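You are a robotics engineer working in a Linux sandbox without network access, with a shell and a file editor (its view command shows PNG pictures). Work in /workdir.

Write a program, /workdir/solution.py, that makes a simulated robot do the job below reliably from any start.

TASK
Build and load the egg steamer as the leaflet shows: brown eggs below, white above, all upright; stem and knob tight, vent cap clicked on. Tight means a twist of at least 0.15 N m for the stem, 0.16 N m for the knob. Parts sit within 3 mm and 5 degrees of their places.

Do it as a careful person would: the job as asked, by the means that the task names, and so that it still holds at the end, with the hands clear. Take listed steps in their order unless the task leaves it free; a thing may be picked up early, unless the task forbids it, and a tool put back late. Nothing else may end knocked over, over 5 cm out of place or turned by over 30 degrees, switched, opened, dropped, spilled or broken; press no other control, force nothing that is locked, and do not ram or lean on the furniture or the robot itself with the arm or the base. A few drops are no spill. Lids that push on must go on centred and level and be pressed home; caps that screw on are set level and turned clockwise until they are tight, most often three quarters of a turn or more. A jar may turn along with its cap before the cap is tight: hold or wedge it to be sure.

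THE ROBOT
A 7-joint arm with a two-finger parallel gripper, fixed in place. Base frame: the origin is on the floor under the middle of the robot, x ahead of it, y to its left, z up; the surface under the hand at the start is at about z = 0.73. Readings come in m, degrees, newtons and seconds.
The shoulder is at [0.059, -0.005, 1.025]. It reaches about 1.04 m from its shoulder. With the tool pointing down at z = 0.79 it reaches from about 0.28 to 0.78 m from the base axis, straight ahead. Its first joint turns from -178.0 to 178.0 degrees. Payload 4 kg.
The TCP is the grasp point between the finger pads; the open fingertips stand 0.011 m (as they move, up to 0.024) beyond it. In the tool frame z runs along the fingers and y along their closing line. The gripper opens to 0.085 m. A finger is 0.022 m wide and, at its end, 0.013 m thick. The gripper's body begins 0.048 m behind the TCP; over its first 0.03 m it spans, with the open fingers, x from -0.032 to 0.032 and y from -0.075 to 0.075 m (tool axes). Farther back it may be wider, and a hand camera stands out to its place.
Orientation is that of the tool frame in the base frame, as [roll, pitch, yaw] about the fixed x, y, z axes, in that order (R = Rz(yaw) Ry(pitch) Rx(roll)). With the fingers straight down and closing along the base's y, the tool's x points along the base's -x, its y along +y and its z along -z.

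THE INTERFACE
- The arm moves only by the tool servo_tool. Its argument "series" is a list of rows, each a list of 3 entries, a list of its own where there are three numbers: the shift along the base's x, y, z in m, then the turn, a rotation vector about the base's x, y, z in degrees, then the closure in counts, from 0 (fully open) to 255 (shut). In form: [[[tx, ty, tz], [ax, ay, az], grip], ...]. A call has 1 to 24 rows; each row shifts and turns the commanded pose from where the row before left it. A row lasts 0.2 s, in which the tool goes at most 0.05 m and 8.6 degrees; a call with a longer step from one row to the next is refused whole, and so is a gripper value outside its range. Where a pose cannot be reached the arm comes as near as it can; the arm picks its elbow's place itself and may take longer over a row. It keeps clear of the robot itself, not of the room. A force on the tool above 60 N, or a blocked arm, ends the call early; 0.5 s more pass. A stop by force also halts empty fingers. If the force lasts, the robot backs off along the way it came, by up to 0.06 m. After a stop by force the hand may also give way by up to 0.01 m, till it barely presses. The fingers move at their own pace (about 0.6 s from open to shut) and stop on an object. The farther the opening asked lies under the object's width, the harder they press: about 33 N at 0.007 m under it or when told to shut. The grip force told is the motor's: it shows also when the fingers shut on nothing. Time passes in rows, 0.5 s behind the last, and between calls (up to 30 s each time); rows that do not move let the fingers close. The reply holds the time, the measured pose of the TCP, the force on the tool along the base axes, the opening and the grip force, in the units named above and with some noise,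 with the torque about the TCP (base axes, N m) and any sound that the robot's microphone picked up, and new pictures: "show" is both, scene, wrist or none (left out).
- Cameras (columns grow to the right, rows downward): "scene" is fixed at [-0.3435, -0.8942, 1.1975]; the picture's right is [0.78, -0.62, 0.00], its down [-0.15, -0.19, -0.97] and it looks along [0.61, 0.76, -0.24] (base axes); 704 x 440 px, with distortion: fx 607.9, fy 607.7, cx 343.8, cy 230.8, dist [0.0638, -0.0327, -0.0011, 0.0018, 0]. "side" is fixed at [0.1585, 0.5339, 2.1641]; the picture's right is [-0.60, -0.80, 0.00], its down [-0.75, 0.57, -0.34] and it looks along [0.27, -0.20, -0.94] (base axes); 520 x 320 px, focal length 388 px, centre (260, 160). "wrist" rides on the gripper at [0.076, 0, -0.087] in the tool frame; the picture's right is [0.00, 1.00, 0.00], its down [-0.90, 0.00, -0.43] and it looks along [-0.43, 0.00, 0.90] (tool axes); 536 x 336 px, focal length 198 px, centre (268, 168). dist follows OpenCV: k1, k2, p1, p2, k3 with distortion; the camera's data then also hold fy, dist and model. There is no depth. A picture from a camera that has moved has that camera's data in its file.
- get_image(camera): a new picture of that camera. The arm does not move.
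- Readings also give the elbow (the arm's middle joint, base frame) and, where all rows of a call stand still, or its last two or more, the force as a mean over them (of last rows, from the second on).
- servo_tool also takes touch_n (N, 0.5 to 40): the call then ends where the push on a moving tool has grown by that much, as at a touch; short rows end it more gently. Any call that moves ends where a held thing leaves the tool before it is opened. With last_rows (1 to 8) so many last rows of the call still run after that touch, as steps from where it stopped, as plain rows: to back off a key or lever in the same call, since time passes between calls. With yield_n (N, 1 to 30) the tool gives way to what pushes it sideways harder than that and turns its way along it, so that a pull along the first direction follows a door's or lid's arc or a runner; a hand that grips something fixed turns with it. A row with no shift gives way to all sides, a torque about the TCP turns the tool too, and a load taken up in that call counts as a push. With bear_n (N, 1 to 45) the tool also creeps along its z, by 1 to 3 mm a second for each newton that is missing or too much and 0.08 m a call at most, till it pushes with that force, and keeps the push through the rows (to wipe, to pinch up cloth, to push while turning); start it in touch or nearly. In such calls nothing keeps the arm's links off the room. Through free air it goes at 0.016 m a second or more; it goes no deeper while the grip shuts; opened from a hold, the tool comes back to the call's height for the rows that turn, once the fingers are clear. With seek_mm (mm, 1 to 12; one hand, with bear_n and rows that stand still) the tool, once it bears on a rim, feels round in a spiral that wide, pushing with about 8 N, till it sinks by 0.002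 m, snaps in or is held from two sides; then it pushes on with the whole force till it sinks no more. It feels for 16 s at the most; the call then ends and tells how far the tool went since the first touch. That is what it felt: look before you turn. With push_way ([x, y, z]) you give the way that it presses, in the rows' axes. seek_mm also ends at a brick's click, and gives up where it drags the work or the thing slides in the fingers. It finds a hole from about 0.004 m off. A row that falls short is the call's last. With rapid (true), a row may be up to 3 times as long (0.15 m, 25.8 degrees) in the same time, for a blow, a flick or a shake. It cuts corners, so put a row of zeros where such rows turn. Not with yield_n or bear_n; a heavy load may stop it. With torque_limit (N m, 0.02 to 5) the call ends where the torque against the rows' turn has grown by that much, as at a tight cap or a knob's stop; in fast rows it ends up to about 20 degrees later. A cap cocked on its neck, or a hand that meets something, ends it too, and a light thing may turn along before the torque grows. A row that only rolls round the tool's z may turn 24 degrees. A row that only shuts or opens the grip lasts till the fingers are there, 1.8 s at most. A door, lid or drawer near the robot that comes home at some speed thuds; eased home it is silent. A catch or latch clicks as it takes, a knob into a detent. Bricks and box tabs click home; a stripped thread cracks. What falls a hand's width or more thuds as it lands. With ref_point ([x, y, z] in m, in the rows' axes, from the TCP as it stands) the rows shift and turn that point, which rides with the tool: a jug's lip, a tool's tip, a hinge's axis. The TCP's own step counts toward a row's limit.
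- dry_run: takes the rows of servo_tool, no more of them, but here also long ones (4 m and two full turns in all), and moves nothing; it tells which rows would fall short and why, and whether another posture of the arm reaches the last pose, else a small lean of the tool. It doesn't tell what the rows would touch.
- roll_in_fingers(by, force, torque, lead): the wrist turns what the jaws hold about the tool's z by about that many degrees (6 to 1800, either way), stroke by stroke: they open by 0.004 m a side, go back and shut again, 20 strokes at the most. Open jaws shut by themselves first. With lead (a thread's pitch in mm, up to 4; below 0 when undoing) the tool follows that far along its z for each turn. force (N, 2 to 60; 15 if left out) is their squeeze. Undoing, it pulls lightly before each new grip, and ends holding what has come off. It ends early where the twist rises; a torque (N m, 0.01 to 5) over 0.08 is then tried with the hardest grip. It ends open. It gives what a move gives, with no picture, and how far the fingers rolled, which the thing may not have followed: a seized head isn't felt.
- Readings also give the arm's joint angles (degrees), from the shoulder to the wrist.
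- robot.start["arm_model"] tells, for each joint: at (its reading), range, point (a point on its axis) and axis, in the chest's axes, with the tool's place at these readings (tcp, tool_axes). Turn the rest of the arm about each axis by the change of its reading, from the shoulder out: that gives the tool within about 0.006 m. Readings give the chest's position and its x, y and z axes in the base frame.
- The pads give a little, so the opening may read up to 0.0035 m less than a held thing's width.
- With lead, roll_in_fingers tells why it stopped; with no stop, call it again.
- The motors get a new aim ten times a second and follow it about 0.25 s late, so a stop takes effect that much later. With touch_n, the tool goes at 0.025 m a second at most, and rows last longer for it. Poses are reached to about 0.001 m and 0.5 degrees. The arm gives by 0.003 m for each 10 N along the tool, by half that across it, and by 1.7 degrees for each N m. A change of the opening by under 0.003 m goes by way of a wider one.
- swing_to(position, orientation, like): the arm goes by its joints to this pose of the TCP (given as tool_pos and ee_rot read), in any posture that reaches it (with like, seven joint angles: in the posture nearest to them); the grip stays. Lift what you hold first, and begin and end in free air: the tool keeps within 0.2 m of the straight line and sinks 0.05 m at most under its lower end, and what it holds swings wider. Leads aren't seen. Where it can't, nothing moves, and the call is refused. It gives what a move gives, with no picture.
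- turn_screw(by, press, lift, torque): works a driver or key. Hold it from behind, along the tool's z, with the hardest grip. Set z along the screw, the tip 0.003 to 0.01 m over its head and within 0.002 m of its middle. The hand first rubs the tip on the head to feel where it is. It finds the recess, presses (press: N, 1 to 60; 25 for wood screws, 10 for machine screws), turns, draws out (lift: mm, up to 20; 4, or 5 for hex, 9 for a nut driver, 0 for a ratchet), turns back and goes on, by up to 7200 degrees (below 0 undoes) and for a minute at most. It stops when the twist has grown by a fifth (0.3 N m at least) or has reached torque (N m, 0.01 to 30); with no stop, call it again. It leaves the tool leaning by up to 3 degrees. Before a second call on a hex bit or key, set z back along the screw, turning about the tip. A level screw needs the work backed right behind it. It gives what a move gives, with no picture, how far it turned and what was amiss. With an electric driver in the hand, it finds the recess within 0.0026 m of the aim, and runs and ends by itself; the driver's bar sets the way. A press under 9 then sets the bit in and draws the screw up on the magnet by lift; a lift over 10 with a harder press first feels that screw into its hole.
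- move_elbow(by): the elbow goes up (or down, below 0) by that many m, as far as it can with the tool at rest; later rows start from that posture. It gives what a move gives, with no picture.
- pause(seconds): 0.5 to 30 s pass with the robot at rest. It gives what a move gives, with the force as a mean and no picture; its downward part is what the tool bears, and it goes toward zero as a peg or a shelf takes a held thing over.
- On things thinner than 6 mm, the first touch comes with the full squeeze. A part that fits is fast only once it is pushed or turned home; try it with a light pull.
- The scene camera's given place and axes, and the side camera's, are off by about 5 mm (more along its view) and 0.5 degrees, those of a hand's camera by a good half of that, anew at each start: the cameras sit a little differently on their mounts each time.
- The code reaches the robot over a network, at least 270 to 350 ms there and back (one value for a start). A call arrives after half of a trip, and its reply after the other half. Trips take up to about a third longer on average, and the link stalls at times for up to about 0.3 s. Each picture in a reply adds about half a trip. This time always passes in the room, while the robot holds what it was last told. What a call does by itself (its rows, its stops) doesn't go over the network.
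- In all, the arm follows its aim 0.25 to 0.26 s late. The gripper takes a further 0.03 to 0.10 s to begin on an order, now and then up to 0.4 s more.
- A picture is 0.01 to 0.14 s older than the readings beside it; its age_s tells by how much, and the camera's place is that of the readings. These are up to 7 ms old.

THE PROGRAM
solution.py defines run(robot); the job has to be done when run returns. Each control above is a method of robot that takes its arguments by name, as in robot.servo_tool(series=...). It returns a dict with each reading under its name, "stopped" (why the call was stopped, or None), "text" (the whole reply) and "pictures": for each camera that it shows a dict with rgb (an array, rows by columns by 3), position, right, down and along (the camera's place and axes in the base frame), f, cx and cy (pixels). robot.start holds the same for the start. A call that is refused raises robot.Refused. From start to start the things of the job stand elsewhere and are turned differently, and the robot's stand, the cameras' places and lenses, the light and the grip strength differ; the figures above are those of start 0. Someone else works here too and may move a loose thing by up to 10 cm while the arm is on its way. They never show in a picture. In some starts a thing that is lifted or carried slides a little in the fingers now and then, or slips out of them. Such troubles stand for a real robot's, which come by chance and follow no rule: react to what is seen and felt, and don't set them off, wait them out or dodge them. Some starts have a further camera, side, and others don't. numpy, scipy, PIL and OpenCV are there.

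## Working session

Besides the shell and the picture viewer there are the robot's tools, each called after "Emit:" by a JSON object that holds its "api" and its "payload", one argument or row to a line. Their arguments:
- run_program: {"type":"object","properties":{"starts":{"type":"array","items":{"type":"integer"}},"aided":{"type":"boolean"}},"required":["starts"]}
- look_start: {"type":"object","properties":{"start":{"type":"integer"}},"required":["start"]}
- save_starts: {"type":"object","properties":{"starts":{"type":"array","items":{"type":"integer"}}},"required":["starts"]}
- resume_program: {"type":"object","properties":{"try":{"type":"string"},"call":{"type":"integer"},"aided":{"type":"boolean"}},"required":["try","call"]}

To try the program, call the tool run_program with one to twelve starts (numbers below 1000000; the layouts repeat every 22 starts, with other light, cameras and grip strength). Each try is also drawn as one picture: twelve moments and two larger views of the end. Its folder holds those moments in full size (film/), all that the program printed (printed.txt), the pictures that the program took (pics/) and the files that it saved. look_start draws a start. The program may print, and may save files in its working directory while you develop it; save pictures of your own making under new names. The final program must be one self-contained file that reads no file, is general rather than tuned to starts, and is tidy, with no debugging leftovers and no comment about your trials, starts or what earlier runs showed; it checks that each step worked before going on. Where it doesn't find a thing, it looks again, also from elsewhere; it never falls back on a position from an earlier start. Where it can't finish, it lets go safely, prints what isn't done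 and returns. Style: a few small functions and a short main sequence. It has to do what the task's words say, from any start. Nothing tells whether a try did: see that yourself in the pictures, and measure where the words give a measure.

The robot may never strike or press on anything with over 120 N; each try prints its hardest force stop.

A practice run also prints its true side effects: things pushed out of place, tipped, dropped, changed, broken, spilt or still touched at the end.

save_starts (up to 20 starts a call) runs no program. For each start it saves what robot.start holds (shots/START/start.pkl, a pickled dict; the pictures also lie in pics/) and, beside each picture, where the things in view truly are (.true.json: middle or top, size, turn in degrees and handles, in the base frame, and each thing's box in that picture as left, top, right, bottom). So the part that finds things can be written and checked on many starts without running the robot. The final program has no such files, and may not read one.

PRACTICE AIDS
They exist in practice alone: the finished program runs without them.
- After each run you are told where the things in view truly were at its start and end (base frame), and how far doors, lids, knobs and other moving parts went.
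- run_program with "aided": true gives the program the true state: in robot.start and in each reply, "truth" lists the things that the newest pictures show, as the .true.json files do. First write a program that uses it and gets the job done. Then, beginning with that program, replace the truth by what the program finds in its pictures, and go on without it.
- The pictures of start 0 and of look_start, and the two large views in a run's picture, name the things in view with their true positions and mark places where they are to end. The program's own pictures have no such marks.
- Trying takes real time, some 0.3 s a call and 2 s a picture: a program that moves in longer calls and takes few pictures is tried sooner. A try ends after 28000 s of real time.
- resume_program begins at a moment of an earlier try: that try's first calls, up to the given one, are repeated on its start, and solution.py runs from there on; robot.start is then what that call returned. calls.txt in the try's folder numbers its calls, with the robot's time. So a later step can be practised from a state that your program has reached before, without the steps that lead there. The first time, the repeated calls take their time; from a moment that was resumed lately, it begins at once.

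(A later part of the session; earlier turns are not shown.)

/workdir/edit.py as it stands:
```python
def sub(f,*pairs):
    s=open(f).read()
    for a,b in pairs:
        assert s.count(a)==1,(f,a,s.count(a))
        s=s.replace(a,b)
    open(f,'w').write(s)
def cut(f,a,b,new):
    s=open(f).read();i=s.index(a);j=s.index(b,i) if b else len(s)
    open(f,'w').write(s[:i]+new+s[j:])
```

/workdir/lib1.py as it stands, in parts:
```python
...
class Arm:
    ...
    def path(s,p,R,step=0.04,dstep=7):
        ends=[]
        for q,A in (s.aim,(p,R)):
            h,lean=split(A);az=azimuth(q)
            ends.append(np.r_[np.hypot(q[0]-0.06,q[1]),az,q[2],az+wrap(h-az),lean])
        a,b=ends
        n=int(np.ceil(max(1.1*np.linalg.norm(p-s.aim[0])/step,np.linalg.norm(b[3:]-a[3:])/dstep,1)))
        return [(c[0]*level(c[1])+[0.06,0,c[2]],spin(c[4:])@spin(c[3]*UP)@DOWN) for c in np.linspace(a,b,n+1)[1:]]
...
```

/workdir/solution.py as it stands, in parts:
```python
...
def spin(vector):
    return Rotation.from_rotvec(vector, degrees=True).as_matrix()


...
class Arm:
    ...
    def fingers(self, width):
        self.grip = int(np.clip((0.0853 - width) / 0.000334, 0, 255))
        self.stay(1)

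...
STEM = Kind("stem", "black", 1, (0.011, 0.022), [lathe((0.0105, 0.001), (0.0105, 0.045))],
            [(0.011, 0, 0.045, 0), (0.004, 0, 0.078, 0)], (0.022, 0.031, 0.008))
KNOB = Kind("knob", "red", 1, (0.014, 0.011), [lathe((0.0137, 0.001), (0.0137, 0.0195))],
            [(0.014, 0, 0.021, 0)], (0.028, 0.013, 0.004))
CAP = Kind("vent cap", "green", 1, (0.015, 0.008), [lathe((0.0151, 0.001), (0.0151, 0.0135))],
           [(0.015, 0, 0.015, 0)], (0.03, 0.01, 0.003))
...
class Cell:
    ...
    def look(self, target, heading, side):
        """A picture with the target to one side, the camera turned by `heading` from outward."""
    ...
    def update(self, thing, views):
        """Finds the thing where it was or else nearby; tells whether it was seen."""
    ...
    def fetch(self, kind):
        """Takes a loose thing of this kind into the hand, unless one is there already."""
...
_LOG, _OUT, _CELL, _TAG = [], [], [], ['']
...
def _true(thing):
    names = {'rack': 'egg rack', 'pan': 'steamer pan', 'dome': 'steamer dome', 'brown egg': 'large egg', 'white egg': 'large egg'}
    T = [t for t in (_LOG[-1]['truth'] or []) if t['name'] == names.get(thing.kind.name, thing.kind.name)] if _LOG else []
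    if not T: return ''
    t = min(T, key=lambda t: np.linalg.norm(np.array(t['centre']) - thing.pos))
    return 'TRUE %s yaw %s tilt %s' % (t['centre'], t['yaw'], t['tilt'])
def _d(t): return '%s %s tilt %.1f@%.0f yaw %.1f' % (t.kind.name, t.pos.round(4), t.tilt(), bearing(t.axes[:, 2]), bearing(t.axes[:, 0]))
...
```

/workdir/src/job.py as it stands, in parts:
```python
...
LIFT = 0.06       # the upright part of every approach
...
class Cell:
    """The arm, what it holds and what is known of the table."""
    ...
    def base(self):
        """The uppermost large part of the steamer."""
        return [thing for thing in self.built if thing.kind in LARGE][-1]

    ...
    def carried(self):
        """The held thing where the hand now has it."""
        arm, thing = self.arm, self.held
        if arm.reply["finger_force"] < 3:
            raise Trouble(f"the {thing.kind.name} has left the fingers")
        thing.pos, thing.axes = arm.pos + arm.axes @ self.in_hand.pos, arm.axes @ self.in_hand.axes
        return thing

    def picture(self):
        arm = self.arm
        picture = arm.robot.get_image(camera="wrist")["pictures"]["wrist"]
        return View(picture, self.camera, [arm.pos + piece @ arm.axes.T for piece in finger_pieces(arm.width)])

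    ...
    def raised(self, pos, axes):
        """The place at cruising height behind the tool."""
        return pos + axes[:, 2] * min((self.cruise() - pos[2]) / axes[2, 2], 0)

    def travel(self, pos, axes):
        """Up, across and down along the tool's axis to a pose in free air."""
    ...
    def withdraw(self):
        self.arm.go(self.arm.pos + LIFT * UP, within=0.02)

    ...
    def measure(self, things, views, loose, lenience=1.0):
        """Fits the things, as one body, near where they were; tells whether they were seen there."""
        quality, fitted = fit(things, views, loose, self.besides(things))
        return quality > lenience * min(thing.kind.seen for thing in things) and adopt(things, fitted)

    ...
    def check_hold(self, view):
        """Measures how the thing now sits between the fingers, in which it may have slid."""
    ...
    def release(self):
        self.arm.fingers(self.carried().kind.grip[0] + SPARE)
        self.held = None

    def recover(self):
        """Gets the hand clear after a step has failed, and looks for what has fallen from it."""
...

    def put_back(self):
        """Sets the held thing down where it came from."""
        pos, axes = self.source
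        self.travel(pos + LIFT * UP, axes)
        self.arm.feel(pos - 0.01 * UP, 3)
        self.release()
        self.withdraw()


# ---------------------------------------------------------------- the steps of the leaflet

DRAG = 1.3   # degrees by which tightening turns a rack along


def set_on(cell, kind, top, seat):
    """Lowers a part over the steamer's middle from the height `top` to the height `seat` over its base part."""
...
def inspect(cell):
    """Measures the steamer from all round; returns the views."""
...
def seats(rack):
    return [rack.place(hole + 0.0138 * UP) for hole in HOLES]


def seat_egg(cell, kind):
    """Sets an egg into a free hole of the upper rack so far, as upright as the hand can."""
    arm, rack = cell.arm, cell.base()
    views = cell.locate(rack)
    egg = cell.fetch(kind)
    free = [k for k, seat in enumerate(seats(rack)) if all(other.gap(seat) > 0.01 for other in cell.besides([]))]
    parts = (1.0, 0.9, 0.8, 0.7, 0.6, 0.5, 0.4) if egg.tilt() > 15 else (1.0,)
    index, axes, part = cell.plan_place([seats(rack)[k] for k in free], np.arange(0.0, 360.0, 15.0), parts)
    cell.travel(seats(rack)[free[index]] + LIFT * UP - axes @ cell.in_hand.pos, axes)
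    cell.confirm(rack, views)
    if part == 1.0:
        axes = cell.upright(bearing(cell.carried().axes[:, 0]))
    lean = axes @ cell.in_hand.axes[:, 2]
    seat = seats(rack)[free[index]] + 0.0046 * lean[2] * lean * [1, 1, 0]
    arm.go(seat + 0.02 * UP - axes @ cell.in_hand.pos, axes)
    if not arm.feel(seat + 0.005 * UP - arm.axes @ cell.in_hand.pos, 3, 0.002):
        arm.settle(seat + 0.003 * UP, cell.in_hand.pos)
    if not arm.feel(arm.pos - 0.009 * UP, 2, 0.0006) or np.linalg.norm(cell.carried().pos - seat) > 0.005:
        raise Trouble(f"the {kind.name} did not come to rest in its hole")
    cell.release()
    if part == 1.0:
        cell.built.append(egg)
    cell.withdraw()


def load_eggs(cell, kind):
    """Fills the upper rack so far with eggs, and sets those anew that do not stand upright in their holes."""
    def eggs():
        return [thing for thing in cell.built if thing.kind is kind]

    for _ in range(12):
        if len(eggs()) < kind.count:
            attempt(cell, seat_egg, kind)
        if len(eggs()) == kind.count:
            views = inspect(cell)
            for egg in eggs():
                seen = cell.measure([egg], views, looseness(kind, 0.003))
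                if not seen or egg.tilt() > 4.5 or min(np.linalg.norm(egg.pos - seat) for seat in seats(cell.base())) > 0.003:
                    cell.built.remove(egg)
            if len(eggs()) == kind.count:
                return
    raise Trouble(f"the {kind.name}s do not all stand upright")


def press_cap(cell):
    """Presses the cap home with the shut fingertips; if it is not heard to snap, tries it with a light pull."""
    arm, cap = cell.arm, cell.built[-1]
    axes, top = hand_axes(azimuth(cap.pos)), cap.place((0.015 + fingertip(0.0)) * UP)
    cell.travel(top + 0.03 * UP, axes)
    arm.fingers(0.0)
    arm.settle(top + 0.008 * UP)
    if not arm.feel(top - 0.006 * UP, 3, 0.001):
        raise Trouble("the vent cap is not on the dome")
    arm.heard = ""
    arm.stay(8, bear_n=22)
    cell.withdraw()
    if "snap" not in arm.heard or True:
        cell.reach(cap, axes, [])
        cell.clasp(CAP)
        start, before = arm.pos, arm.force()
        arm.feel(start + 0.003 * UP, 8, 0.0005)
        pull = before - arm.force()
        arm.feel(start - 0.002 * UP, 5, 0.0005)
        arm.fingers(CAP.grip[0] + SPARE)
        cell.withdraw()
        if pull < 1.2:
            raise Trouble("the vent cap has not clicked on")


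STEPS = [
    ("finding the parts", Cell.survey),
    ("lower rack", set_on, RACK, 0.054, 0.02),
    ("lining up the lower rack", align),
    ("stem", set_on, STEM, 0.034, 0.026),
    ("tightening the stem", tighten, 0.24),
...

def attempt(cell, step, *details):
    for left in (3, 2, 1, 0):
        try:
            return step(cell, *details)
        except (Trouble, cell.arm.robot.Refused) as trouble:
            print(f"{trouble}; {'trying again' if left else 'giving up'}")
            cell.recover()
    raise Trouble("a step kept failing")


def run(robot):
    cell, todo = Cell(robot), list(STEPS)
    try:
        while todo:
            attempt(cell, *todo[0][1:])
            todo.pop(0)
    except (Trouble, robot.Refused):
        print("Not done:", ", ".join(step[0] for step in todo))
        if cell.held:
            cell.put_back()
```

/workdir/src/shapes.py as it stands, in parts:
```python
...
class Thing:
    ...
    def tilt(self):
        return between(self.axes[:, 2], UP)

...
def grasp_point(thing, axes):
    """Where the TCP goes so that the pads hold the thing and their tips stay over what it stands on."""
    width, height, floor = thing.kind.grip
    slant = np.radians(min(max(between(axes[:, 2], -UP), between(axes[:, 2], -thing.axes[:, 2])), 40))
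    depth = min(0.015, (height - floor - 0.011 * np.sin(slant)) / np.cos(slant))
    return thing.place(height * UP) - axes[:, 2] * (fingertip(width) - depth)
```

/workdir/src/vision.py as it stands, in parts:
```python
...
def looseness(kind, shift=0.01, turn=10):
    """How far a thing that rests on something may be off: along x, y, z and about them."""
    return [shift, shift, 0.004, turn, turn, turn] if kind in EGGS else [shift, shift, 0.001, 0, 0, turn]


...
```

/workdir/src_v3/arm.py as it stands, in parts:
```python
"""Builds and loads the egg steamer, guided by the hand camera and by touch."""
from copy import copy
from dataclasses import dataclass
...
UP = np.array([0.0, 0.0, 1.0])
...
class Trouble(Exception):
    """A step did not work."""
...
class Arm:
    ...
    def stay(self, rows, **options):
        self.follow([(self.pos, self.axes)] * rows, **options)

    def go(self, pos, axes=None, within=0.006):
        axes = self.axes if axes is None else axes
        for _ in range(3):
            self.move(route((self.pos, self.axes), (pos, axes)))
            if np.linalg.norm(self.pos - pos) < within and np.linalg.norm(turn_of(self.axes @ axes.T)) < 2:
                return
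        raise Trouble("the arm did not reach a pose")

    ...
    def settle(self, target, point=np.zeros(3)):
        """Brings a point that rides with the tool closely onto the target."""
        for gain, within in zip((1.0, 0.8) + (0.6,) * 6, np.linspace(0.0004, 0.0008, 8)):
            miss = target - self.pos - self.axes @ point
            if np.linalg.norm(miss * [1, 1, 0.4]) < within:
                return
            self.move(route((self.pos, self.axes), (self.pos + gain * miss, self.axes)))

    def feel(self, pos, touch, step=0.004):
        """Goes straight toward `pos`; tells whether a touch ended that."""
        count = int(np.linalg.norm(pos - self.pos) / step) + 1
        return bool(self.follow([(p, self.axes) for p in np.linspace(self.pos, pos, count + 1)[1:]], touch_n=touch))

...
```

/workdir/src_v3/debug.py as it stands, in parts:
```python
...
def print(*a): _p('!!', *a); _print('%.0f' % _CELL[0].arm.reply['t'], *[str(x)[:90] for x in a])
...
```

```bash
cd /workdir && cat src/debug.py && cat dev.py && cat build.sh && cat edit.py && cat resume.py
```

```text
# ======== development only
import pickle, traceback, time, functools, sys
np.set_printoptions(precision=4, suppress=True, linewidth=220)
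_LOG, _OUT, _CELL, _TAG = [], [], [], ['']
def _p(*a):
    c = _CELL[0]; _OUT.append('%6.1f ' % c.arm.reply['t'] + ' '.join(str(x) for x in a))
def _true(thing):
    names = {'rack': 'egg rack', 'pan': 'steamer pan', 'dome': 'steamer dome', 'brown egg': 'large egg', 'white egg': 'large egg'}
    T = [t for t in (_LOG[-1]['truth'] or []) if t['name'] == names.get(thing.kind.name, thing.kind.name)] if _LOG else []
    if not T: return ''
    t = min(T, key=lambda t: np.linalg.norm(np.array(t['centre']) - thing.pos))
    return 'TRUE %s yaw %s tilt %s' % (t['centre'], t['yaw'], t['tilt'])
def _d(t): return '%s %s tilt %.1f@%.0f yaw %.1f' % (t.kind.name, t.pos.round(4), t.tilt(), bearing(t.axes[:, 2]), bearing(t.axes[:, 0]))
def _state(c):
    T = c.things; ix = lambda t: T.index(t) if t in T else None
    return dict(things=[(t.kind.name, t.pos.copy(), t.axes.copy()) for t in T], built=[ix(t) for t in c.built], held=c.held and ix(c.held),
                in_hand=c.held and (c.held.kind.name, c.in_hand.pos.copy(), c.in_hand.axes.copy()), camera=dict(vars(c.camera)), source=c.source, grip=c.arm.grip)
_STATES = {}
class _Robot:
    def __init__(s, r): s.r, s.start, s.Refused, s.n = r, r.start, r.Refused, 0
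    def __getattr__(s, name):
        def call(**kw):
            out = getattr(s.r, name)(**kw); s.n += 1; c = _CELL[0]
            if name == 'get_image':
                p = out['pictures']['wrist']
                _LOG.append(dict(tag=_TAG[0], t=c.arm.reply['t'], pictures={'wrist': {**p, 'rgb': cv2.imencode('.png', p['rgb'])[1]}}, truth=out.get('truth'), pose={k: v for k, v in c.arm.reply.items() if k not in ('pictures', 'truth')}, **_state(c)))
                _p('   pic', len(_LOG) - 1, _TAG[0])
            else:
                ex = [l for l in out['text'].split('\n') if l and l.split(':')[0] not in ('t', 'tool_pos', 'ee_rot', 'contact_force', 'moment', 'width', 'finger_force', 'joint angles', 'elbow', 'chest position', 'chest axes', "joints allow a turn about the tool's z of")]
                ex = [l.replace('the force on the tool changed by as much as was asked', 'TOUCH').split('; the commanded')[0] for l in ex]
                _p('     #%d' % s.n, name.replace('servo_tool', 'st'), len(kw.get('series', [])), {k: v for k, v in kw.items() if k not in ('series', 'position', 'orientation', 'like')} or '', out['tool_pos'], 'F', out['contact_force'], 'Mz', out['moment'][2], 'w', out['width'], out['finger_force'], 'q', np.round(out['joint angles']).astype(int).tolist(), ex or '')
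            return out
        return call
def _wrap(owner, name, after=None):
    f = getattr(owner, name) if isinstance(owner, type) else owner[name]
    @functools.wraps(f)
    def g(*a, **k):
        old = _TAG[0]
        if after is None: _TAG[0] = name; _p('>', name, *[x.kind.name if isinstance(x, Thing) else x.name for x in a if isinstance(x, (Thing, Kind))])
        try: r = f(*a, **k)
        finally: _TAG[0] = old
        if after: after(r, *a, **k)
        return r
    setattr(owner, name, g) if isinstance(owner, type) else owner.__setitem__(name, g)
for _n in ('hunt', 'locate', 'reach', 'recover', 'put_back'): _wrap(Cell, _n)
for _n in ('seat_egg', 'inspect'): _wrap(globals(), _n)
def _fit(r, things, views, *a, **k):
    who = sys._getframe(2).f_code.co_name
    if who == 'measure': who = sys._getframe(3).f_code.co_name
    if who == 'update' and sys._getframe(4).f_code.co_name == 'locate' and sys._getframe(4).f_locals['thing'] is not things[0]:
        if r[0] > 0.5: return
        who = 'neighbour'
    if who not in ('examine', '<listcomp>'): _p('  fit', who, '%dv %dt' % (len(views), len(things)), 'q %.2f' % r[0], _d(r[1][0]), _true(r[1][0]))
_wrap(globals(), 'fit', _fit)
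_wrap(globals(), 'search', lambda r, m, v, k, e, l: e < 0.5 and _p('  search', m[0].kind.name, [_d(x[0]) for x in r]))
_wrap(Cell, 'carried', lambda r, c: sys._getframe(2).f_code.co_name in ('check_hold', 'release') and _p('  held', sys._getframe(2).f_code.co_name, _d(r)))
_wrap(Cell, 'plan_grasp', lambda r, c, t, v: _p('  grasp heading %.0f tilt %.0f' % (wrap(bearing(r[:, 0]) - azimuth(t.pos)), between(r[:, 2], -UP))))
_wrap(Cell, 'plan_place', lambda r, c, s, *a: _p('  place heading %.0f tilt %.0f' % (wrap(bearing(r[1][:, 0]) - azimuth(s[r[0]])), between(r[1][:, 2], -UP)), r[2], 'seat', s[r[0]]))
_init = Cell.__init__
RESUME = None
def _cell(s, robot):
    _CELL[:] = [s]; _init(s, robot)
    if RESUME:
        K = {k.name: k for k in KINDS}; R = RESUME; A = np.array
        s.things = [Thing(K[n], A(p), A(a)) for n, p, a in R['things']]; s.built = [s.things[i] for i in R['built']]
        vars(s.camera).update({k: A(v, np.float32) if k == 'table_colour' else A(v) for k, v in R['camera'].items()}); s.arm.grip = R['grip']
        del STEPS[:R['step']]
Cell.__init__ = _cell
_attempt = attempt
def attempt(cell, step, *a):
    name = [i for i, s in enumerate(_ALL) if s[1:] == (step, *a) and i not in _STATES and i >= (RESUME['step'] if RESUME else 0)]
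    if name:
        _TAG[0] = step.__name__; _p('=== step', name[0], _ALL[name[0]][0], 'after call', cell.arm.robot.n); _STATES[name[0]] = dict(_state(cell), call=cell.arm.robot.n + (RESUME['call'] if RESUME else 0), step=name[0])
    return _attempt(cell, step, *a)
_ALL = list(STEPS)
_print = print
def print(*a): _p('!!', *a); _print('%.0f' % _CELL[0].arm.reply['t'], *[str(x)[:90] for x in a])
_run = run
def run(robot):
    t0 = time.time()
    try: _run(_Robot(robot))
    except Exception: _p(traceback.format_exc()); _print(traceback.format_exc()[-700:])
    open('trace.txt', 'w').write('\n'.join(_OUT)); pickle.dump(_LOG, open('log.pkl', 'wb')); pickle.dump(_STATES, open('states.pkl', 'wb')); _print('wall %.0f' % (time.time() - t0))
import pickle,glob,sys,time
from dataclasses import dataclass
for f in ('arm','shapes','vision','job'): exec(compile(open(f'src/{f}.py').read(),f'src/{f}.py','exec'))
from mont import mont
from truth import truth
np.set_printoptions(precision=4,suppress=True,linewidth=200)
def pose_of(r): return np.array(r['tool_pos']),Rotation.from_euler('xyz',r['ee_rot'],degrees=True).as_matrix()
def mkview(r,cam):
    p,R=pose_of(r['pose']);v=View(r['pictures']['wrist'],cam,[p+b@R.T for b in finger_pieces(r['pose']['width'])]);v.reply=r;return v
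def loadlog(f,cam=None):
    cam=cam or Camera();L=pickle.load(open(f,'rb'))
    V=[]
    for t,r in L:
        v=mkview(r,cam);v.tag=t;V.append(v)
    return cam,V
def table_colour(cam,V,racks):
    S=[]
    for v in V:
        for c in racks:
            px=v.project(lathe((0.1,0),at=np.r_[c[:2],cam.table]));S.append(sample(v.rgb,px)[sample(v.clear,px)>0.99])
    cam.table_colour=np.median(np.vstack(S),0)
    for v in V:v.sort_colours()
def draw(v,things=(),scale=3,edges=True):
    im=cv2.resize(v.rgb[:,:,::-1].astype(np.uint8),None,fx=scale,fy=scale,interpolation=cv2.INTER_CUBIC)
    for t in things:
        for p in v.project(t.place(outline(v,t)[0])):
            if abs(p).max()<2000: cv2.circle(im,tuple(((p+.5)*scale).astype(int)),1,(255,0,0),-1)
        if edges:
            for p in find_edges(v,t,1.5)[2]: cv2.circle(im,tuple(((p+.5)*scale).astype(int)),1,(0,0,255),-1)
    return im
def crop(v,t,r,size=300,edges=True):
    c=t.place(np.mean(t.kind.bodies[0],0));u=v.project(c);d=((c-v.pos)@v.axes)[2];h=r/d*v.focal;k=size/2/h
    im=cv2.warpAffine(v.rgb[:,:,::-1].astype(np.uint8),np.array([[k,0,size/2-u[0]*k],[0,k,size/2-u[1]*k]]),(size,size),flags=cv2.INTER_CUBIC)
    for P,col in ((v.project(t.place(outline(v,t)[0])),(255,0,0)),(find_edges(v,t,1.5)[2] if edges else [],(0,0,255))):
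        for p in P: cv2.circle(im,tuple(((p-u)*k+size/2).round().astype(int)),1,col,-1)
    return im
NAME={'rack':'egg rack','pan':'steamer pan','dome':'steamer dome','brown egg':'large egg','white egg':'large egg'}
def trues(s,kind): return [t for t in truth(s) if t['name']==NAME.get(kind.name,kind.name)]
def nearest_true(s,t): return min(trues(s,t.kind),key=lambda x:np.linalg.norm(np.array(x['centre'][:2])-t.pos[:2]))
FILES=sorted(glob.glob('runs/01[56]_*/log.pkl'))
def calibrated(f,verbose=False):
    s=int(f.split('start')[1].split('/')[0]);cam,V=loadlog(f)
    S=[v for v in V if v.tag in('wide','survey')]
    B=blobs(RACK,S,[.2,0],.9);table_colour(cam,V,B[:2])
    q,rack=examine(RACK,S,min(B[:2],key=lambda p:np.hypot(*p[:2])))
    C=[v for v in V if v.tag=='cal']
    q2=fit(rack,C+S,[.01,.01,.01,0,0,5],(8,5,3,2,1.5,1.5),cam);cam.table=rack.pos[2]
    if verbose: print(s,len(B),round(q,2),round(q2,2),(cam.shift*1000).round(1),cam.turn.round(2),'rack err',((rack.pos-nearest_true(s,rack)['centre']+.011*UP)*1000).round(1))
    return s,cam,V
KBY={k.name:k for k in KINDS}
def load(run,cam=None,only=None):
    """debug log -> list of views; each has .reply (dict), .things, .built, .held as at that time"""
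    f=glob.glob(f'runs/{run}*/log.pkl')[0];V=[]
    for i,r in enumerate(pickle.load(open(f,'rb'))):
        if only is not None and i not in only: V.append(None);continue
        p=r['pictures']['wrist'];p['rgb']=cv2.imdecode(p['rgb'],1)
        c=cam
        if c is None: c=Camera();vars(c).update(r['camera'])
        v=mkview(r,c);v.tag=r['tag'];v.things=[Thing(KBY[t[0]],t[1],t[2]) for t in r['things']]
        v.built=[v.things[i] for i in r['built']] if 'built' in r else [t for t,u in zip(v.things,r['things']) if u[3]]
        v.held=None
        if r['in_hand']:
            P,R=pose_of(r['pose']);n,a,b=r['in_hand'];v.held=Thing(KBY[n],P+R@a,R@b)
            del v.things[r['held'] if 'held' in r else [u[4] for u in r['things']].index(True)]
        V.append(v)
    return V
def bgr(v): return v.rgb[:,:,::-1].astype(np.uint8)
def desc(t): return '%s %s tilt %.1f@%.0f yaw %.1f' % (t.kind.name, t.pos.round(4), t.tilt(), bearing(t.axes[:, 2]), bearing(t.axes[:, 0]))
def true_of(v,t):
    T=[u for u in v.reply['truth'] or [] if u['name']==NAME.get(t.kind.name,t.kind.name)]
    return min(T,key=lambda u:np.linalg.norm(np.array(u['centre'])-t.pos)) if T else None
def fake_cell(cam,things=(),built=()):
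    c=Cell.__new__(Cell);c.camera=cam;c.things=list(things);c.built=list(built);c.overview=[];c.held=None;return c
#!/bin/bash
# ./build.sh [final]
cd /workdir; cat src/arm.py src/shapes.py src/vision.py src/job.py > solution.py
[ "$1" = final ] || cat src/debug.py >> solution.py
python3 -c "import solution" && wc -l solution.py
def sub(f,*pairs):
    s=open(f).read()
    for a,b in pairs:
        assert s.count(a)==1,(f,a,s.count(a))
        s=s.replace(a,b)
    open(f,'w').write(s)
def cut(f,a,b,new):
    s=open(f).read();i=s.index(a);j=s.index(b,i) if b else len(s)
    open(f,'w').write(s[:i]+new+s[j:])
"""python3 resume.py RUN STEP : appends the saved state to solution.py and prints the call number"""
import pickle,glob,sys,numpy as np
f=glob.glob(f'runs/{sys.argv[1]}*/states.pkl')[0];S=pickle.load(open(f,'rb'))[int(sys.argv[2])]
def plain(x):
    if isinstance(x,dict): return {k:plain(v) for k,v in x.items()}
    if isinstance(x,(list,tuple)): return [plain(v) for v in x]
    return x.tolist() if hasattr(x,'tolist') else x
open('solution.py','a').write('RESUME = %r\n'%plain(S));print(f,'call',S['call'])
```

```bash
cd /workdir && sed -i 's/for k in KINDS/for k in LARGE + SMALL/' dev.py src/debug.py && cat t22.py && time python3 t22.py 022_start46 022_start47 022_start48 022_start58; ls runs; cat mont.py
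```

```text
# check_hold with wrong priors
from dev import *
class FA: pass
rng=np.random.default_rng(0);out={}
for s in sys.argv[1:]:
    L=pickle.load(open(glob.glob(f'runs/{s}*/log.pkl')[0],'rb'))
    hold=[i for i,r in enumerate(L) if r['tag'] in('seat_egg','set_on')];del L
    V=load(s,only=set(hold))
    for i in hold:
        v=V[i];P,A=pose_of(v.reply['pose']);h=v.held;T=true_of(v,h)
        c=fake_cell(v.camera);c.arm=FA();c.arm.pos,c.arm.axes,c.arm.reply=P,A,v.reply['pose']
        res=[]
        for d in ([0,0,0],[0,0,-.005],[0,0,-.012],[0,0,.006],[.005,0,0],[-.006,0,-.004]):
            c.held=Thing(h.kind,h.pos,h.axes);c.in_hand=Thing(h.kind,(h.pos-P)@A+d,A.T@h.axes)
            c.check_hold(v);res.append(c.carried().centre())
        e=[1000*np.linalg.norm(r-res[0]) for r in res[1:]];e0=1000*np.linalg.norm(res[0]-h.centre())
        out.setdefault(h.kind.name,[]).append([e0]+e)
        if e0>3 or max(e)>2: print(s,i,h.kind.name,round(e0,1),np.round(e,1))
    del V
for k,a in out.items(): print(k,len(a),np.median(a,0).round(1))
022_start46 36 stem 0.8 [3.  8.2 2.5 0.8 1.3]
022_start46 122 white egg 0.0 [ 5.  12.   6.   5.   7.2]
022_start46 144 vent cap 1.1 [2.4 2.4 2.1 1.7 0.3]
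022_start47 31 stem 0.7 [3.1 3.1 3.  0.9 1.2]
022_start47 82 knob 1.9 [1.5 4.  0.3 1.1 0.1]
022_start47 113 white egg 1.4 [ 5.8 12.7  2.2  6.1  0.2]
022_start47 136 dome 13.0 [0.4 1.7 0.1 0.5 0.2]
022_start48 31 stem 0.9 [3.2 3.2 3.2 0.9 1.2]
022_start48 105 white egg 0.7 [1.6 1.6 3.9 1.8 2.6]
022_start48 111 white egg 0.0 [ 5.  12.   6.   5.   7.2]
022_start48 128 white egg 0.0 [ 5.  12.   6.   5.   7.2]
022_start48 140 white egg 1.2 [ 6.1 13.1  1.3  5.6  7.5]
022_start48 156 vent cap 0.5 [2.4 2.4 2.3 1.8 0.2]
022_start58 31 stem 0.5 [3.9 3.9 4.3 1.6 1. ]
022_start58 50 brown egg 0.9 [1.6 1.6 2.  1.4 0.9]
022_start58 56 brown egg 3.1 [1.2 1.2 1.  0.6 1.1]
022_start58 72 brown egg 1.8 [3.3 3.3 2.1 4.2 3.3]
022_start58 94 brown egg 0.4 [1.  1.  1.1 3.3 1.3]
022_start58 132 white egg 3.3 [0.3 0.3 0.8 0.6 1.1]
022_start58 144 white egg 1.0 [1.2 1.2 0.2 2.8 0.1]
022_start58 176 vent cap 1.0 [2.3 2.3 1.7 1.7 0.4]
rack 8 [0.7 0.  0.1 0.1 0.  0. ]
stem 4 [0.8 3.2 3.5 3.1 0.9 1.2]
brown egg 19 [1.  1.  1.  1.  0.8 0.9]
knob 4 [0.9 1.4 1.5 1.1 1.1 0.2]
white egg 19 [0.9 1.  1.  1.  0.6 0.2]
dome 5 [1.1 0.5 0.5 0.6 0.5 0.9]
vent cap 3 [1.  2.4 2.4 2.1 1.7 0.3]
003_start18
004_start18
005_start18
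006_start18
007_start18
008_start18
009_start18
010_start18
011_start18
012_start18
013_start0
013_start1
013_start14
013_start5
013_start6
013_start7
015_start23
016_start22
016_start24
016_start27
016_start28
016_start29
016_start32
016_start35
016_start36
016_start40
016_start43
017_start22
018_start22
019_start22
020_start22
021_start22
022_start45
022_start46
022_start47
022_start48
022_start49
022_start50
022_start51
022_start58
import cv2,numpy as np,sys
def mont(ims,cols,out,labels=None,scale=1):
    ims=[cv2.resize(i,None,fx=scale,fy=scale,interpolation=cv2.INTER_CUBIC) if scale!=1 else i.copy() for i in ims]
    h=max(i.shape[0] for i in ims);w=max(i.shape[1] for i in ims)
    rows=(len(ims)+cols-1)//cols
    M=np.zeros((rows*h,cols*w,3),np.uint8)
    for k,i in enumerate(ims):
        if labels: cv2.putText(i,str(labels[k]),(3,14),0,0.5,(0,255,255),1)
        M[k//cols*h:k//cols*h+i.shape[0],k%cols*w:k%cols*w+i.shape[1]]=i
    cv2.imwrite(out,M)
real	3m15.717s
user	3m15.046s
sys	0m0.452s
```

```bash
cd /workdir && cat > /tmp/e1.py <<'EOF'
import sys; sys.path.insert(0,'/workdir')
from edit import *
J='src/job.py'
cut(J,'def attempt(cell',None,'''def attempt(cell, step, *details):
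    """Does a step; where it fails, gets the hand clear and tries again."""
    for failures in range(5):
        try:
            if failures:
                cell.recover()
            return step(cell, *details)
        except (Trouble, cell.arm.robot.Refused) as trouble:
            print(f"Setback: {trouble}")
    raise Trouble("a step kept failing")


def run(robot):
    cell, todo = Cell(robot), list(STEPS)
    with suppress(Trouble):
        while todo:
            attempt(cell, *todo[0][1:])
            todo.pop(0)
    if todo:
        print("Not done:", ", ".join(step[0] for step in todo))
    with suppress(Trouble):
        attempt(cell, Cell.stand_clear)
''')
sub(J,('''    def put_back(self):
        """Sets the held thing down where it came from."""
        pos, axes = self.source
        self.travel(pos + LIFT * UP, axes)
        self.arm.feel(pos - 0.01 * UP, 3)
        self.release()
        self.withdraw()
''','''    def put_back(self):
        """Sets the held thing down where it came from."""
        pos, axes = self.source
        self.travel(pos + LIFT * UP, axes)
        self.arm.feel(pos - 0.01 * UP, 3, 0.002)
        self.release()
        self.withdraw()

    def stand_clear(self):
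        """Leaves the hand empty and above everything."""
        if self.held:
            self.put_back()
        self.recover()
        self.arm.go(self.raised(self.arm.pos, self.arm.axes), within=0.03)
'''),
('''    if not arm.feel(arm.pos - 0.009 * UP, 2, 0.0006) or np.linalg.norm(cell.carried().pos - seat) > 0.005:
        raise''','''    if not arm.feel(arm.pos - 0.012 * UP, 2, 0.0006) or np.linalg.norm(cell.carried().pos - seat) > 0.007:
        cell.check_hold(cell.picture())
        raise'''))
cut(J,'    for _ in range(12):\n        if len(eggs())','def press_cap','''    for allowed in (4.5, 4.5, 4.5, 5.0, 5.5, 6.0):
        for _ in range(8):
            if len(eggs()) < kind.count:
                attempt(cell, seat_egg, kind)
        views = inspect(cell)
        for egg in eggs():
            seen = cell.measure([egg], views, looseness(kind, 0.003))
            if not seen or egg.tilt() > allowed or min(np.linalg.norm(egg.pos - seat) for seat in seats(cell.base())) > 0.003:
                cell.built.remove(egg)
        if len(eggs()) == kind.count:
            return
    raise Trouble(f"the {kind.name}s do not all stand upright")


''')
sub(J,('''    arm.settle(top + 0.008 * UP)
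    if not arm.feel(top - 0.006 * UP, 3, 0.001):
        raise Trouble("the vent cap is not on the dome")
    arm.heard = ""
    arm.stay(8, bear_n=22)
    cell.withdraw()
    if "snap" not in arm.heard or True:
''','''    arm.settle(top + 0.004 * UP)
    if not arm.feel(top - 0.012 * UP, 22, 0.0007) or abs(arm.pos[2] - top[2]) > 0.005:
        raise Trouble("the vent cap is not on the dome")
    cell.withdraw()
    if "snap" not in arm.heard:
'''))
sub('src/arm.py',('from copy import copy','from contextlib import suppress\nfrom copy import copy'))
sub('src/shapes.py',('''    width, height, floor = thing.kind.grip
''','''    width, height, floor = thing.kind.grip
    if thing.tilt() > 45 and thing.kind not in EGGS:
        floor = height - width / 2 + 0.002
'''))
EOF
python3 /tmp/e1.py && ./build.sh && grep -A14 'step 13' runs/022_start46/trace.txt | sed 's/ q \[[^]]*\]//' | cut -c1-200; grep '=== step' runs/022_start46/trace.txt
```

```text
1110 solution.py
1585.4 === step 13 pressing the vent cap home after call 711
1585.4      #712 st 19  [0.5405, 0.0827, 0.9727] F [-0.5, -0.7, 0.3] Mz 0.0 w 0.0459 0.0 
1590.0      #713 st 1  [0.5411, 0.0805, 0.976] F [-0.4, 0.4, -0.1] Mz 0.02 w 0.0459 0.3 
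1591.1      #714 st 1  [0.5412, 0.0807, 0.9761] F [-0.2, -0.9, -0.7] Mz -0.03 w 0.0 18.7 ['mean force: [-0.17, 0.06, 0.15]']
1592.5      #715 st 1  [0.5386, 0.0788, 0.9527] F [-0.9, 0.3, -0.4] Mz 0.03 w 0.0 18.3 
1593.6      #716 st 1  [0.5398, 0.0821, 0.9531] F [-1.0, 0.4, -0.9] Mz 0.01 w 0.0 18.5 
1594.7      #717 st 1  [0.5409, 0.082, 0.953] F [0.0, 0.2, 0.4] Mz 0.0 w 0.0 18.3 
1595.7      #718 st 1  [0.5407, 0.0809, 0.9538] F [-0.1, 0.1, 0.6] Mz -0.02 w 0.0 18.6 
1596.8      #719 st 15 {'touch_n': 3} [0.5402, 0.081, 0.9447] F [-0.1, 0.2, 1.4] Mz 0.02 w 0.0 18.2 ['stopped in row 12: TOUCH']
1600.1      #720 st 8 {'bear_n': 22} [0.5406, 0.0811, 0.9431] F [-6.5, -1.4, 21.7] Mz 0.03 w 0.0 16.0 ['mean force: [-5.14, -0.52, 18.61]', 'heard: snap']
1602.6      #721 st 3  [0.5407, 0.0813, 0.9916] F [0.4, 0.2, 0.2] Mz 0.0 w 0.0 18.8 
1604.0 > reach vent cap
1604.0      #722 st 1  [0.5407, 0.0818, 0.9913] F [0.1, 0.3, -1.0] Mz 0.01 w 0.046 0.1 ['mean force: [0.22, -0.06, 0.08]']
1605.5      #723 st 2  [0.5404, 0.0804, 0.9926] F [-0.2, 0.4, -1.2] Mz 0.02 w 0.046 0.1 
1606.7      #724 st 1  [0.5406, 0.0816, 0.9928] F [-0.2, -0.1, -0.8] Mz -0.01 w 0.046 0.1 
   0.0 === step 0 finding the parts after call 0
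 107.4 === step 1 lower rack after call 46
 203.0 === step 2 lining up the lower rack after call 97
 230.4 === step 3 stem after call 111
 290.9 === step 4 tightening the stem after call 146
 439.0 === step 5 brown eggs after call 182
 796.9 === step 6 upper rack after call 382
 864.7 === step 7 lining up the upper rack after call 416
 884.0 === step 8 knob after call 428
 942.9 === step 9 tightening the knob after call 460
1195.2 === step 10 white eggs after call 497
1457.9 === step 11 dome after call 646
1533.9 === step 12 vent cap after call 681
1585.4 === step 13 pressing the vent cap home after call 711
```

```bash
cd /workdir && ./build.sh && python3 resume.py 022_start46 1 && cat >> solution.py <<'EOF'
def _tip(cell, kind, tilt, height):
    arm = cell.arm
    thing = cell.fetch(kind); spot = thing.pos.copy(); spot[2] = cell.camera.table
    axes = spin(tilt * arm.axes[:, 1]) @ arm.axes
    arm.go(arm.pos, axes)
    arm.go(spot + height * UP - axes @ cell.in_hand.pos, axes)
    arm.fingers(0.085); cell.held = None
    cell.withdraw()
    _TAG[0] = 'lying ' + kind.name
    V = [cell.look(spot, h, s) for h in (0, 70, -70) for s in (0.4, -0.4)]
    print(kind.name, cell.update(thing, V[:2]), _d(thing), _true(thing))
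STEPS[:] = [('x', _tip, STEM, 0, 0.05), ('x', _tip, KNOB, 55, 0.03), ('x', _tip, CAP, 0, 0.06)]
EOF
```

```text
1110 solution.py
runs/022_start46/states.pkl call 46
```

Emit:
{"api": "resume_program", "payload": {
  "try": "022_start46",
  "call": 46,
  "aided": true
}}

```text
start 46: the program ran to its end; ended at 179 s after 42 calls; force stops 0; side effects: none; picture: runs/023_start46/film.png
truly, at the start (base frame, m): steamer pan middle [0.538, 0.08, 0.757], turned -90.0 degrees; egg rack middle [0.8, 0.421, 0.741], turned -9.0 degrees; egg rack middle [0.713, 0.215, 0.741], turned -90.0 degrees; large egg middle [0.392, 0.437, 0.758], turned 167.0 degrees; large egg middle [0.481, 0.382, 0.765], turned -85.0 degrees; large egg middle [0.411, 0.247, 0.758], turned -96.0 degrees; large egg middle [0.493, 0.257, 0.765], turned -85.0 degrees; large egg middle [0.541, 0.527, 0.758], turned -120.0 degrees; large egg middle [0.545, 0.388, 0.765], turned -85.0 degrees; large egg middle [0.551, 0.325, 0.765], turned -85.0 degrees; large egg middle [0.557, 0.263, 0.765], turned -85.0 degrees; steamer dome middle [0.621, -0.185, 0.81], turned -123.0 degrees; stem middle [0.441, -0.23, 0.769], turned 34.0 degrees; knob middle [0.404, 0.004, 0.74], turned -89.0 degrees; vent cap middle [0.44, -0.124, 0.737], turned 11.0 degrees
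truly, at the end (base frame, m): steamer pan middle [0.538, 0.08, 0.757], turned -90.0 degrees; egg rack middle [0.8, 0.421, 0.741], turned -9.0 degrees; egg rack middle [0.713, 0.215, 0.741], turned -90.0 degrees; large egg middle [0.392, 0.437, 0.758], turned 167.0 degrees; large egg middle [0.481, 0.382, 0.765], turned -85.0 degrees; large egg middle [0.411, 0.247, 0.758], turned -96.0 degrees; large egg middle [0.493, 0.257, 0.765], turned -85.0 degrees; large egg middle [0.541, 0.527, 0.758], turned -120.0 degrees; large egg middle [0.545, 0.388, 0.765], turned -85.0 degrees; large egg middle [0.551, 0.325, 0.765], turned -85.0 degrees; large egg middle [0.557, 0.263, 0.765], turned -85.0 degrees; steamer dome middle [0.621, -0.185, 0.81], turned -123.0 degrees; stem middle [0.441, -0.23, 0.769], turned 34.0 degrees; knob middle [0.455, -0.058, 0.74], turned -89.0 degrees; vent cap middle [0.44, -0.124, 0.737], turned 11.0 degrees; egg holder middle [0.516, 0.354, 0.74], turned -85.0 degrees
137 Setback: the arm did not reach a pose
142 Setback: the arm did not reach a pose
148 Setback: the arm did not reach a pose
154 Setback: the arm did not reach a pose
158 Setback: the arm did not reach a pose
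158 Not done: x, x
wall 75
```

```bash
cd /workdir && cut -c1-220 runs/023_start46/trace.txt | tail -62
```

```text
 105.5 > locate knob
 105.5      #1 st 20  [0.3543, 0.1194, 0.9417] F [0.3, 0.6, 0.2] Mz 0.0 w 0.0851 0.1 q [3, 10, -22, 117, 4, 53, -26] 
 110.5      #2 st 1  [0.3578, 0.1188, 0.9417] F [-0.2, 0.0, 0.6] Mz -0.01 w 0.0851 0.0 q [3, 11, -21, 117, 5, 54, -27] 
 111.6    pic 0 locate
 111.6      #4 st 9  [0.3596, -0.1136, 0.9401] F [-0.4, 0.1, 0.1] Mz 0.01 w 0.0851 0.0 q [-27, 10, -7, 118, 1, 52, 20] 
 114.8      #5 st 1  [0.3586, -0.1116, 0.9413] F [0.0, -0.7, -0.1] Mz 0.01 w 0.0851 0.0 q [-27, 10, -7, 118, 2, 53, 20] 
 115.9    pic 1 locate
 115.9   fit update 2v 1t q 0.87 knob [0.4044 0.0036 0.7299] tilt 0.0@0 yaw 1.5 TRUE [0.404, 0.004, 0.74] yaw -89.0 tilt 0
 115.9   grasp heading -1 tilt 20
 115.9 > reach knob
 115.9      #7 st 1  [0.3583, -0.1115, 0.9411] F [0.0, 0.4, 0.5] Mz 0.01 w 0.0439 0.0 q [-27, 10, -7, 118, 2, 53, 20] ['mean force: [0.29, 0.31, -0.16]']
 119.3      #8 st 8  [0.4526, 0.0047, 0.9411] F [-0.3, -0.1, -0.2] Mz 0.0 w 0.0439 0.0 q [-7, 32, -13, 86, 6, 81, -6] 
 121.8      #9 st 5  [0.4115, 0.0058, 0.8175] F [-0.7, 0.2, 0.3] Mz 0.02 w 0.0439 0.0 q [-7, 39, -11, 103, 7, 59, -8] 
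 123.6    pic 2 reach
 123.6   fit confirm 1v 1t q 0.85 knob [0.4047 0.0037 0.7312] tilt 0.0@0 yaw 1.5 TRUE [0.404, 0.004, 0.74] yaw -89.0 tilt 0
 123.6   fit confirm 3v 1t q 0.82 knob [0.4044 0.0037 0.7307] tilt 0.0@0 yaw 2.0 TRUE [0.404, 0.004, 0.74] yaw -89.0 tilt 0
 123.6      #11 st 14 {'touch_n': 5} [0.4115, 0.0026, 0.767] F [0.2, 0.7, -0.5] Mz -0.01 w 0.0439 0.1 q [-6, 45, -10, 104, 8, 52, -8] 
 128.0      #12 st 1  [0.4104, 0.0039, 0.7604] F [0.6, 0.4, 0.3] Mz -0.01 w 0.0439 0.0 q [-6, 46, -10, 104, 8, 51, -8] 
 129.0      #13 st 1  [0.4104, 0.004, 0.7603] F [-0.1, -0.7, -0.5] Mz -0.02 w 0.0278 22.9 q [-6, 46, -10, 104, 8, 51, -8] ['mean force: [-0.14, 0.22, -0.06]']
 130.3      #14 st 3  [0.4105, 0.0021, 0.8202] F [-1.1, -0.3, -0.2] Mz 0.03 w 0.0278 23.2 q [-7, 39, -11, 103, 7, 59, -7] 
 131.7      #15 st 11  [0.411, 0.0038, 0.8212] F [-0.3, -0.1, -0.6] Mz -0.01 w 0.0278 22.6 q [1, 23, 0, 145, 0, -10, -1] ['out of reach, approached as far as the arm can: row 9 (row 9: joint 4 at its end (1 is at the sho
 134.7      #16 st 3  [0.4111, 0.0038, 0.8212] F [-0.2, -0.7, 0.3] Mz 0.0 w 0.0278 22.8 q [1, 23, 0, 145, 0, -10, -1] ['out of reach, approached as far as the arm can: row 1 (row 1: joint 4 at its end (1 is at the should
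 135.8      #17 st 3  [0.4111, 0.0038, 0.8212] F [0.0, 1.1, 0.0] Mz -0.02 w 0.0278 23.0 q [1, 23, 0, 145, 0, -10, -1] ['out of reach, approached as far as the arm can: row 1 (row 1: joint 4 at its end (1 is at the should
 136.8 !! Setback: the arm did not reach a pose
 136.8 > recover
 136.8      #18 st 2  [0.4098, 0.0059, 0.883] F [0.1, 0.3, -0.4] Mz 0.0 w 0.0278 22.7 q [2, 10, 1, 140, 0, 7, -1] 
 138.1      #19 st 11  [0.4099, 0.0052, 0.8821] F [0.5, 0.4, -0.8] Mz -0.02 w 0.0278 22.6 q [3, 10, 2, 145, 0, -2, -1] ['out of reach, approached as far as the arm can: row 3 (row 3: joint 4 at its end (1 is at the shoul
 139.5      #20 st 10  [0.4101, 0.0051, 0.8822] F [-0.6, 1.3, 0.3] Mz 0.05 w 0.0278 22.9 q [3, 10, 2, 145, 0, -2, -1] ['out of reach, approached as far as the arm can: row 2 (row 2: joint 4 at its end (1 is at the should
 140.7      #21 st 10  [0.4101, 0.005, 0.8822] F [0.0, -1.1, 0.2] Mz -0.02 w 0.0278 23.2 q [3, 10, 2, 145, 0, -2, -1] ['out of reach, approached as far as the arm can: row 2 (row 2: joint 4 at its end (1 is at the should
 142.0 !! Setback: the arm did not reach a pose
 142.0 > recover
 142.0      #22 st 2  [0.411, 0.0041, 0.9424] F [0.5, 1.0, -0.1] Mz -0.03 w 0.0278 23.2 q [5, -1, 4, 138, 2, 15, -2] 
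 143.2      #23 st 11  [0.4115, 0.0085, 0.9429] F [0.7, 6.6, -1.6] Mz -0.38 w 0.0278 22.8 q [-5, -2, -7, 145, 4, 2, -5] ['out of reach, approached as far as the arm can: row 4 (row 4: joint 4 at its end (1 is at the shou
 145.3      #24 st 10  [0.4115, 0.0177, 0.9379] F [4.6, 33.5, -17.9] Mz -1.65 w 0.0278 22.9 q [-7, -2, -9, 145, 5, 2, -6] ['out of reach, approached as far as the arm can: row 2 (row 2: joint 4 at its end (1 is at the sh
 146.6      #25 st 10  [0.4136, 0.0255, 0.9379] F [2.7, 36.9, -13.2] Mz -1.87 w 0.0278 22.7 q [2, -1, -2, 145, 0, 1, -3] ['out of reach, approached as far as the arm can: row 2 (row 2: joint 4 at its end (1 is at the sho
 147.8 !! Setback: the arm did not reach a pose
 147.8 > recover
 147.8      #26 st 3  [0.412, 0.0057, 1.0049] F [-0.6, 0.0, -0.6] Mz -0.01 w 0.0278 22.4 q [-8, -12, -8, 137, -5, 19, 4] 
 149.2      #27 st 1  [0.4131, 0.0242, 0.9978] F [0.2, 0.9, 0.0] Mz 0.01 w 0.0278 23.6 q [-6, -10, -9, 137, -7, 18, 4] 
 150.2      #28 st 11  [0.413, 0.0243, 0.9976] F [-0.1, 0.8, -0.6] Mz 0.01 w 0.0278 22.7 q [-3, -12, -6, 145, -10, 4, 6] ['out of reach, approached as far as the arm can: row 4 (row 4: joint 4 at its end (1 is at the sho
 151.9      #29 st 10  [0.4131, 0.0243, 0.9976] F [-0.9, 0.2, -0.3] Mz -0.01 w 0.0278 23.3 q [-3, -12, -6, 145, -10, 4, 6] ['out of reach, approached as far as the arm can: row 2 (row 2: joint 4 at its end (1 is at the s
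 153.1      #30 st 10  [0.4131, 0.0243, 0.9976] F [-0.1, 0.5, -0.2] Mz -0.04 w 0.0278 22.8 q [-3, -12, -6, 145, -10, 4, 6] ['out of reach, approached as far as the arm can: row 2 (row 2: joint 4 at its end (1 is at the s
 154.4 !! Setback: the arm did not reach a pose
 154.4 > recover
 154.4      #31 st 11  [0.4139, 0.025, 0.9982] F [-0.4, 0.7, 0.0] Mz -0.01 w 0.0278 22.7 q [-3, -12, -7, 145, -10, 4, 6] ['out of reach, approached as far as the arm can: row 2 (row 2: joint 4 at its end (1 is at the sho
 155.6      #32 st 11  [0.414, 0.025, 0.9984] F [0.1, -0.4, 0.0] Mz -0.01 w 0.0278 22.7 q [-3, -12, -7, 145, -10, 4, 6] ['out of reach, approached as far as the arm can: row 2 (row 2: joint 4 at its end (1 is at the shou
 156.9      #33 st 11  [0.4147, 0.0248, 0.9991] F [-0.2, -0.1, -0.3] Mz 0.04 w 0.0278 22.9 q [-3, -12, -7, 145, -10, 3, 6] ['out of reach, approached as far as the arm can: row 2 (row 2: joint 4 at its end (1 is at the s
 158.1 !! Setback: the arm did not reach a pose
 158.1 !! Not done: x, x
 158.1 > put_back
 158.1      #34 st 14  [0.4641, 0.0032, 0.9699] F [0.5, -0.7, -0.5] Mz -0.02 w 0.0278 22.4 q [-9, 33, -15, 81, 6, 88, -7] 
 161.8      #35 st 6  [0.4108, 0.0059, 0.8194] F [-0.3, 0.0, 0.2] Mz 0.03 w 0.0278 23.2 q [-8, 39, -13, 103, 8, 59, -9] 
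 163.9      #36 st 24 {'touch_n': 3} [0.4104, 0.0024, 0.7718] F [-0.1, 0.1, -0.4] Mz 0.0 w 0.0278 23.0 q [-8, 44, -12, 104, 10, 52, -9] 
 169.5      #37 st 11 {'touch_n': 3} [0.4106, 0.0016, 0.7603] F [-0.2, -0.5, 0.7] Mz -0.01 w 0.0278 22.6 q [-8, 46, -12, 104, 10, 51, -9] ['stopped in row 8: TOUCH']
 171.9   held release knob [0.4047 0.0017 0.7307] tilt 0.2@-118 yaw 2.1
 171.9      #38 st 1  [0.4099, 0.0028, 0.7603] F [-0.2, 0.2, -0.7] Mz 0.01 w 0.044 0.0 q [-8, 46, -12, 105, 10, 51, -10] ['mean force: [0.27, -0.19, 0.04]']
 173.2      #39 st 3  [0.4129, 0.0035, 0.8179] F [0.6, -0.6, -0.5] Mz -0.04 w 0.044 0.1 q [-8, 39, -13, 103, 8, 59, -8] 
 174.6 > recover
 174.6      #40 st 1  [0.4126, 0.0038, 0.8183] F [0.0, -0.4, 0.1] Mz -0.01 w 0.0543 0.0 q [-8, 39, -13, 103, 8, 59, -8] ['mean force: [-0.09, -0.26, -0.01]']
 175.9      #41 st 3  [0.4122, 0.0014, 0.8809] F [-0.6, 0.4, -0.3] Mz -0.01 w 0.0543 0.1 q [-9, 33, -14, 100, 6, 68, -7] 
 177.3      #42 st 3  [0.4352, 0.0019, 0.939] F [0.1, 0.2, 0.1] Mz -0.01 w 0.0543 0.0 q [-9, 31, -14, 90, 6, 80, -6] 
```

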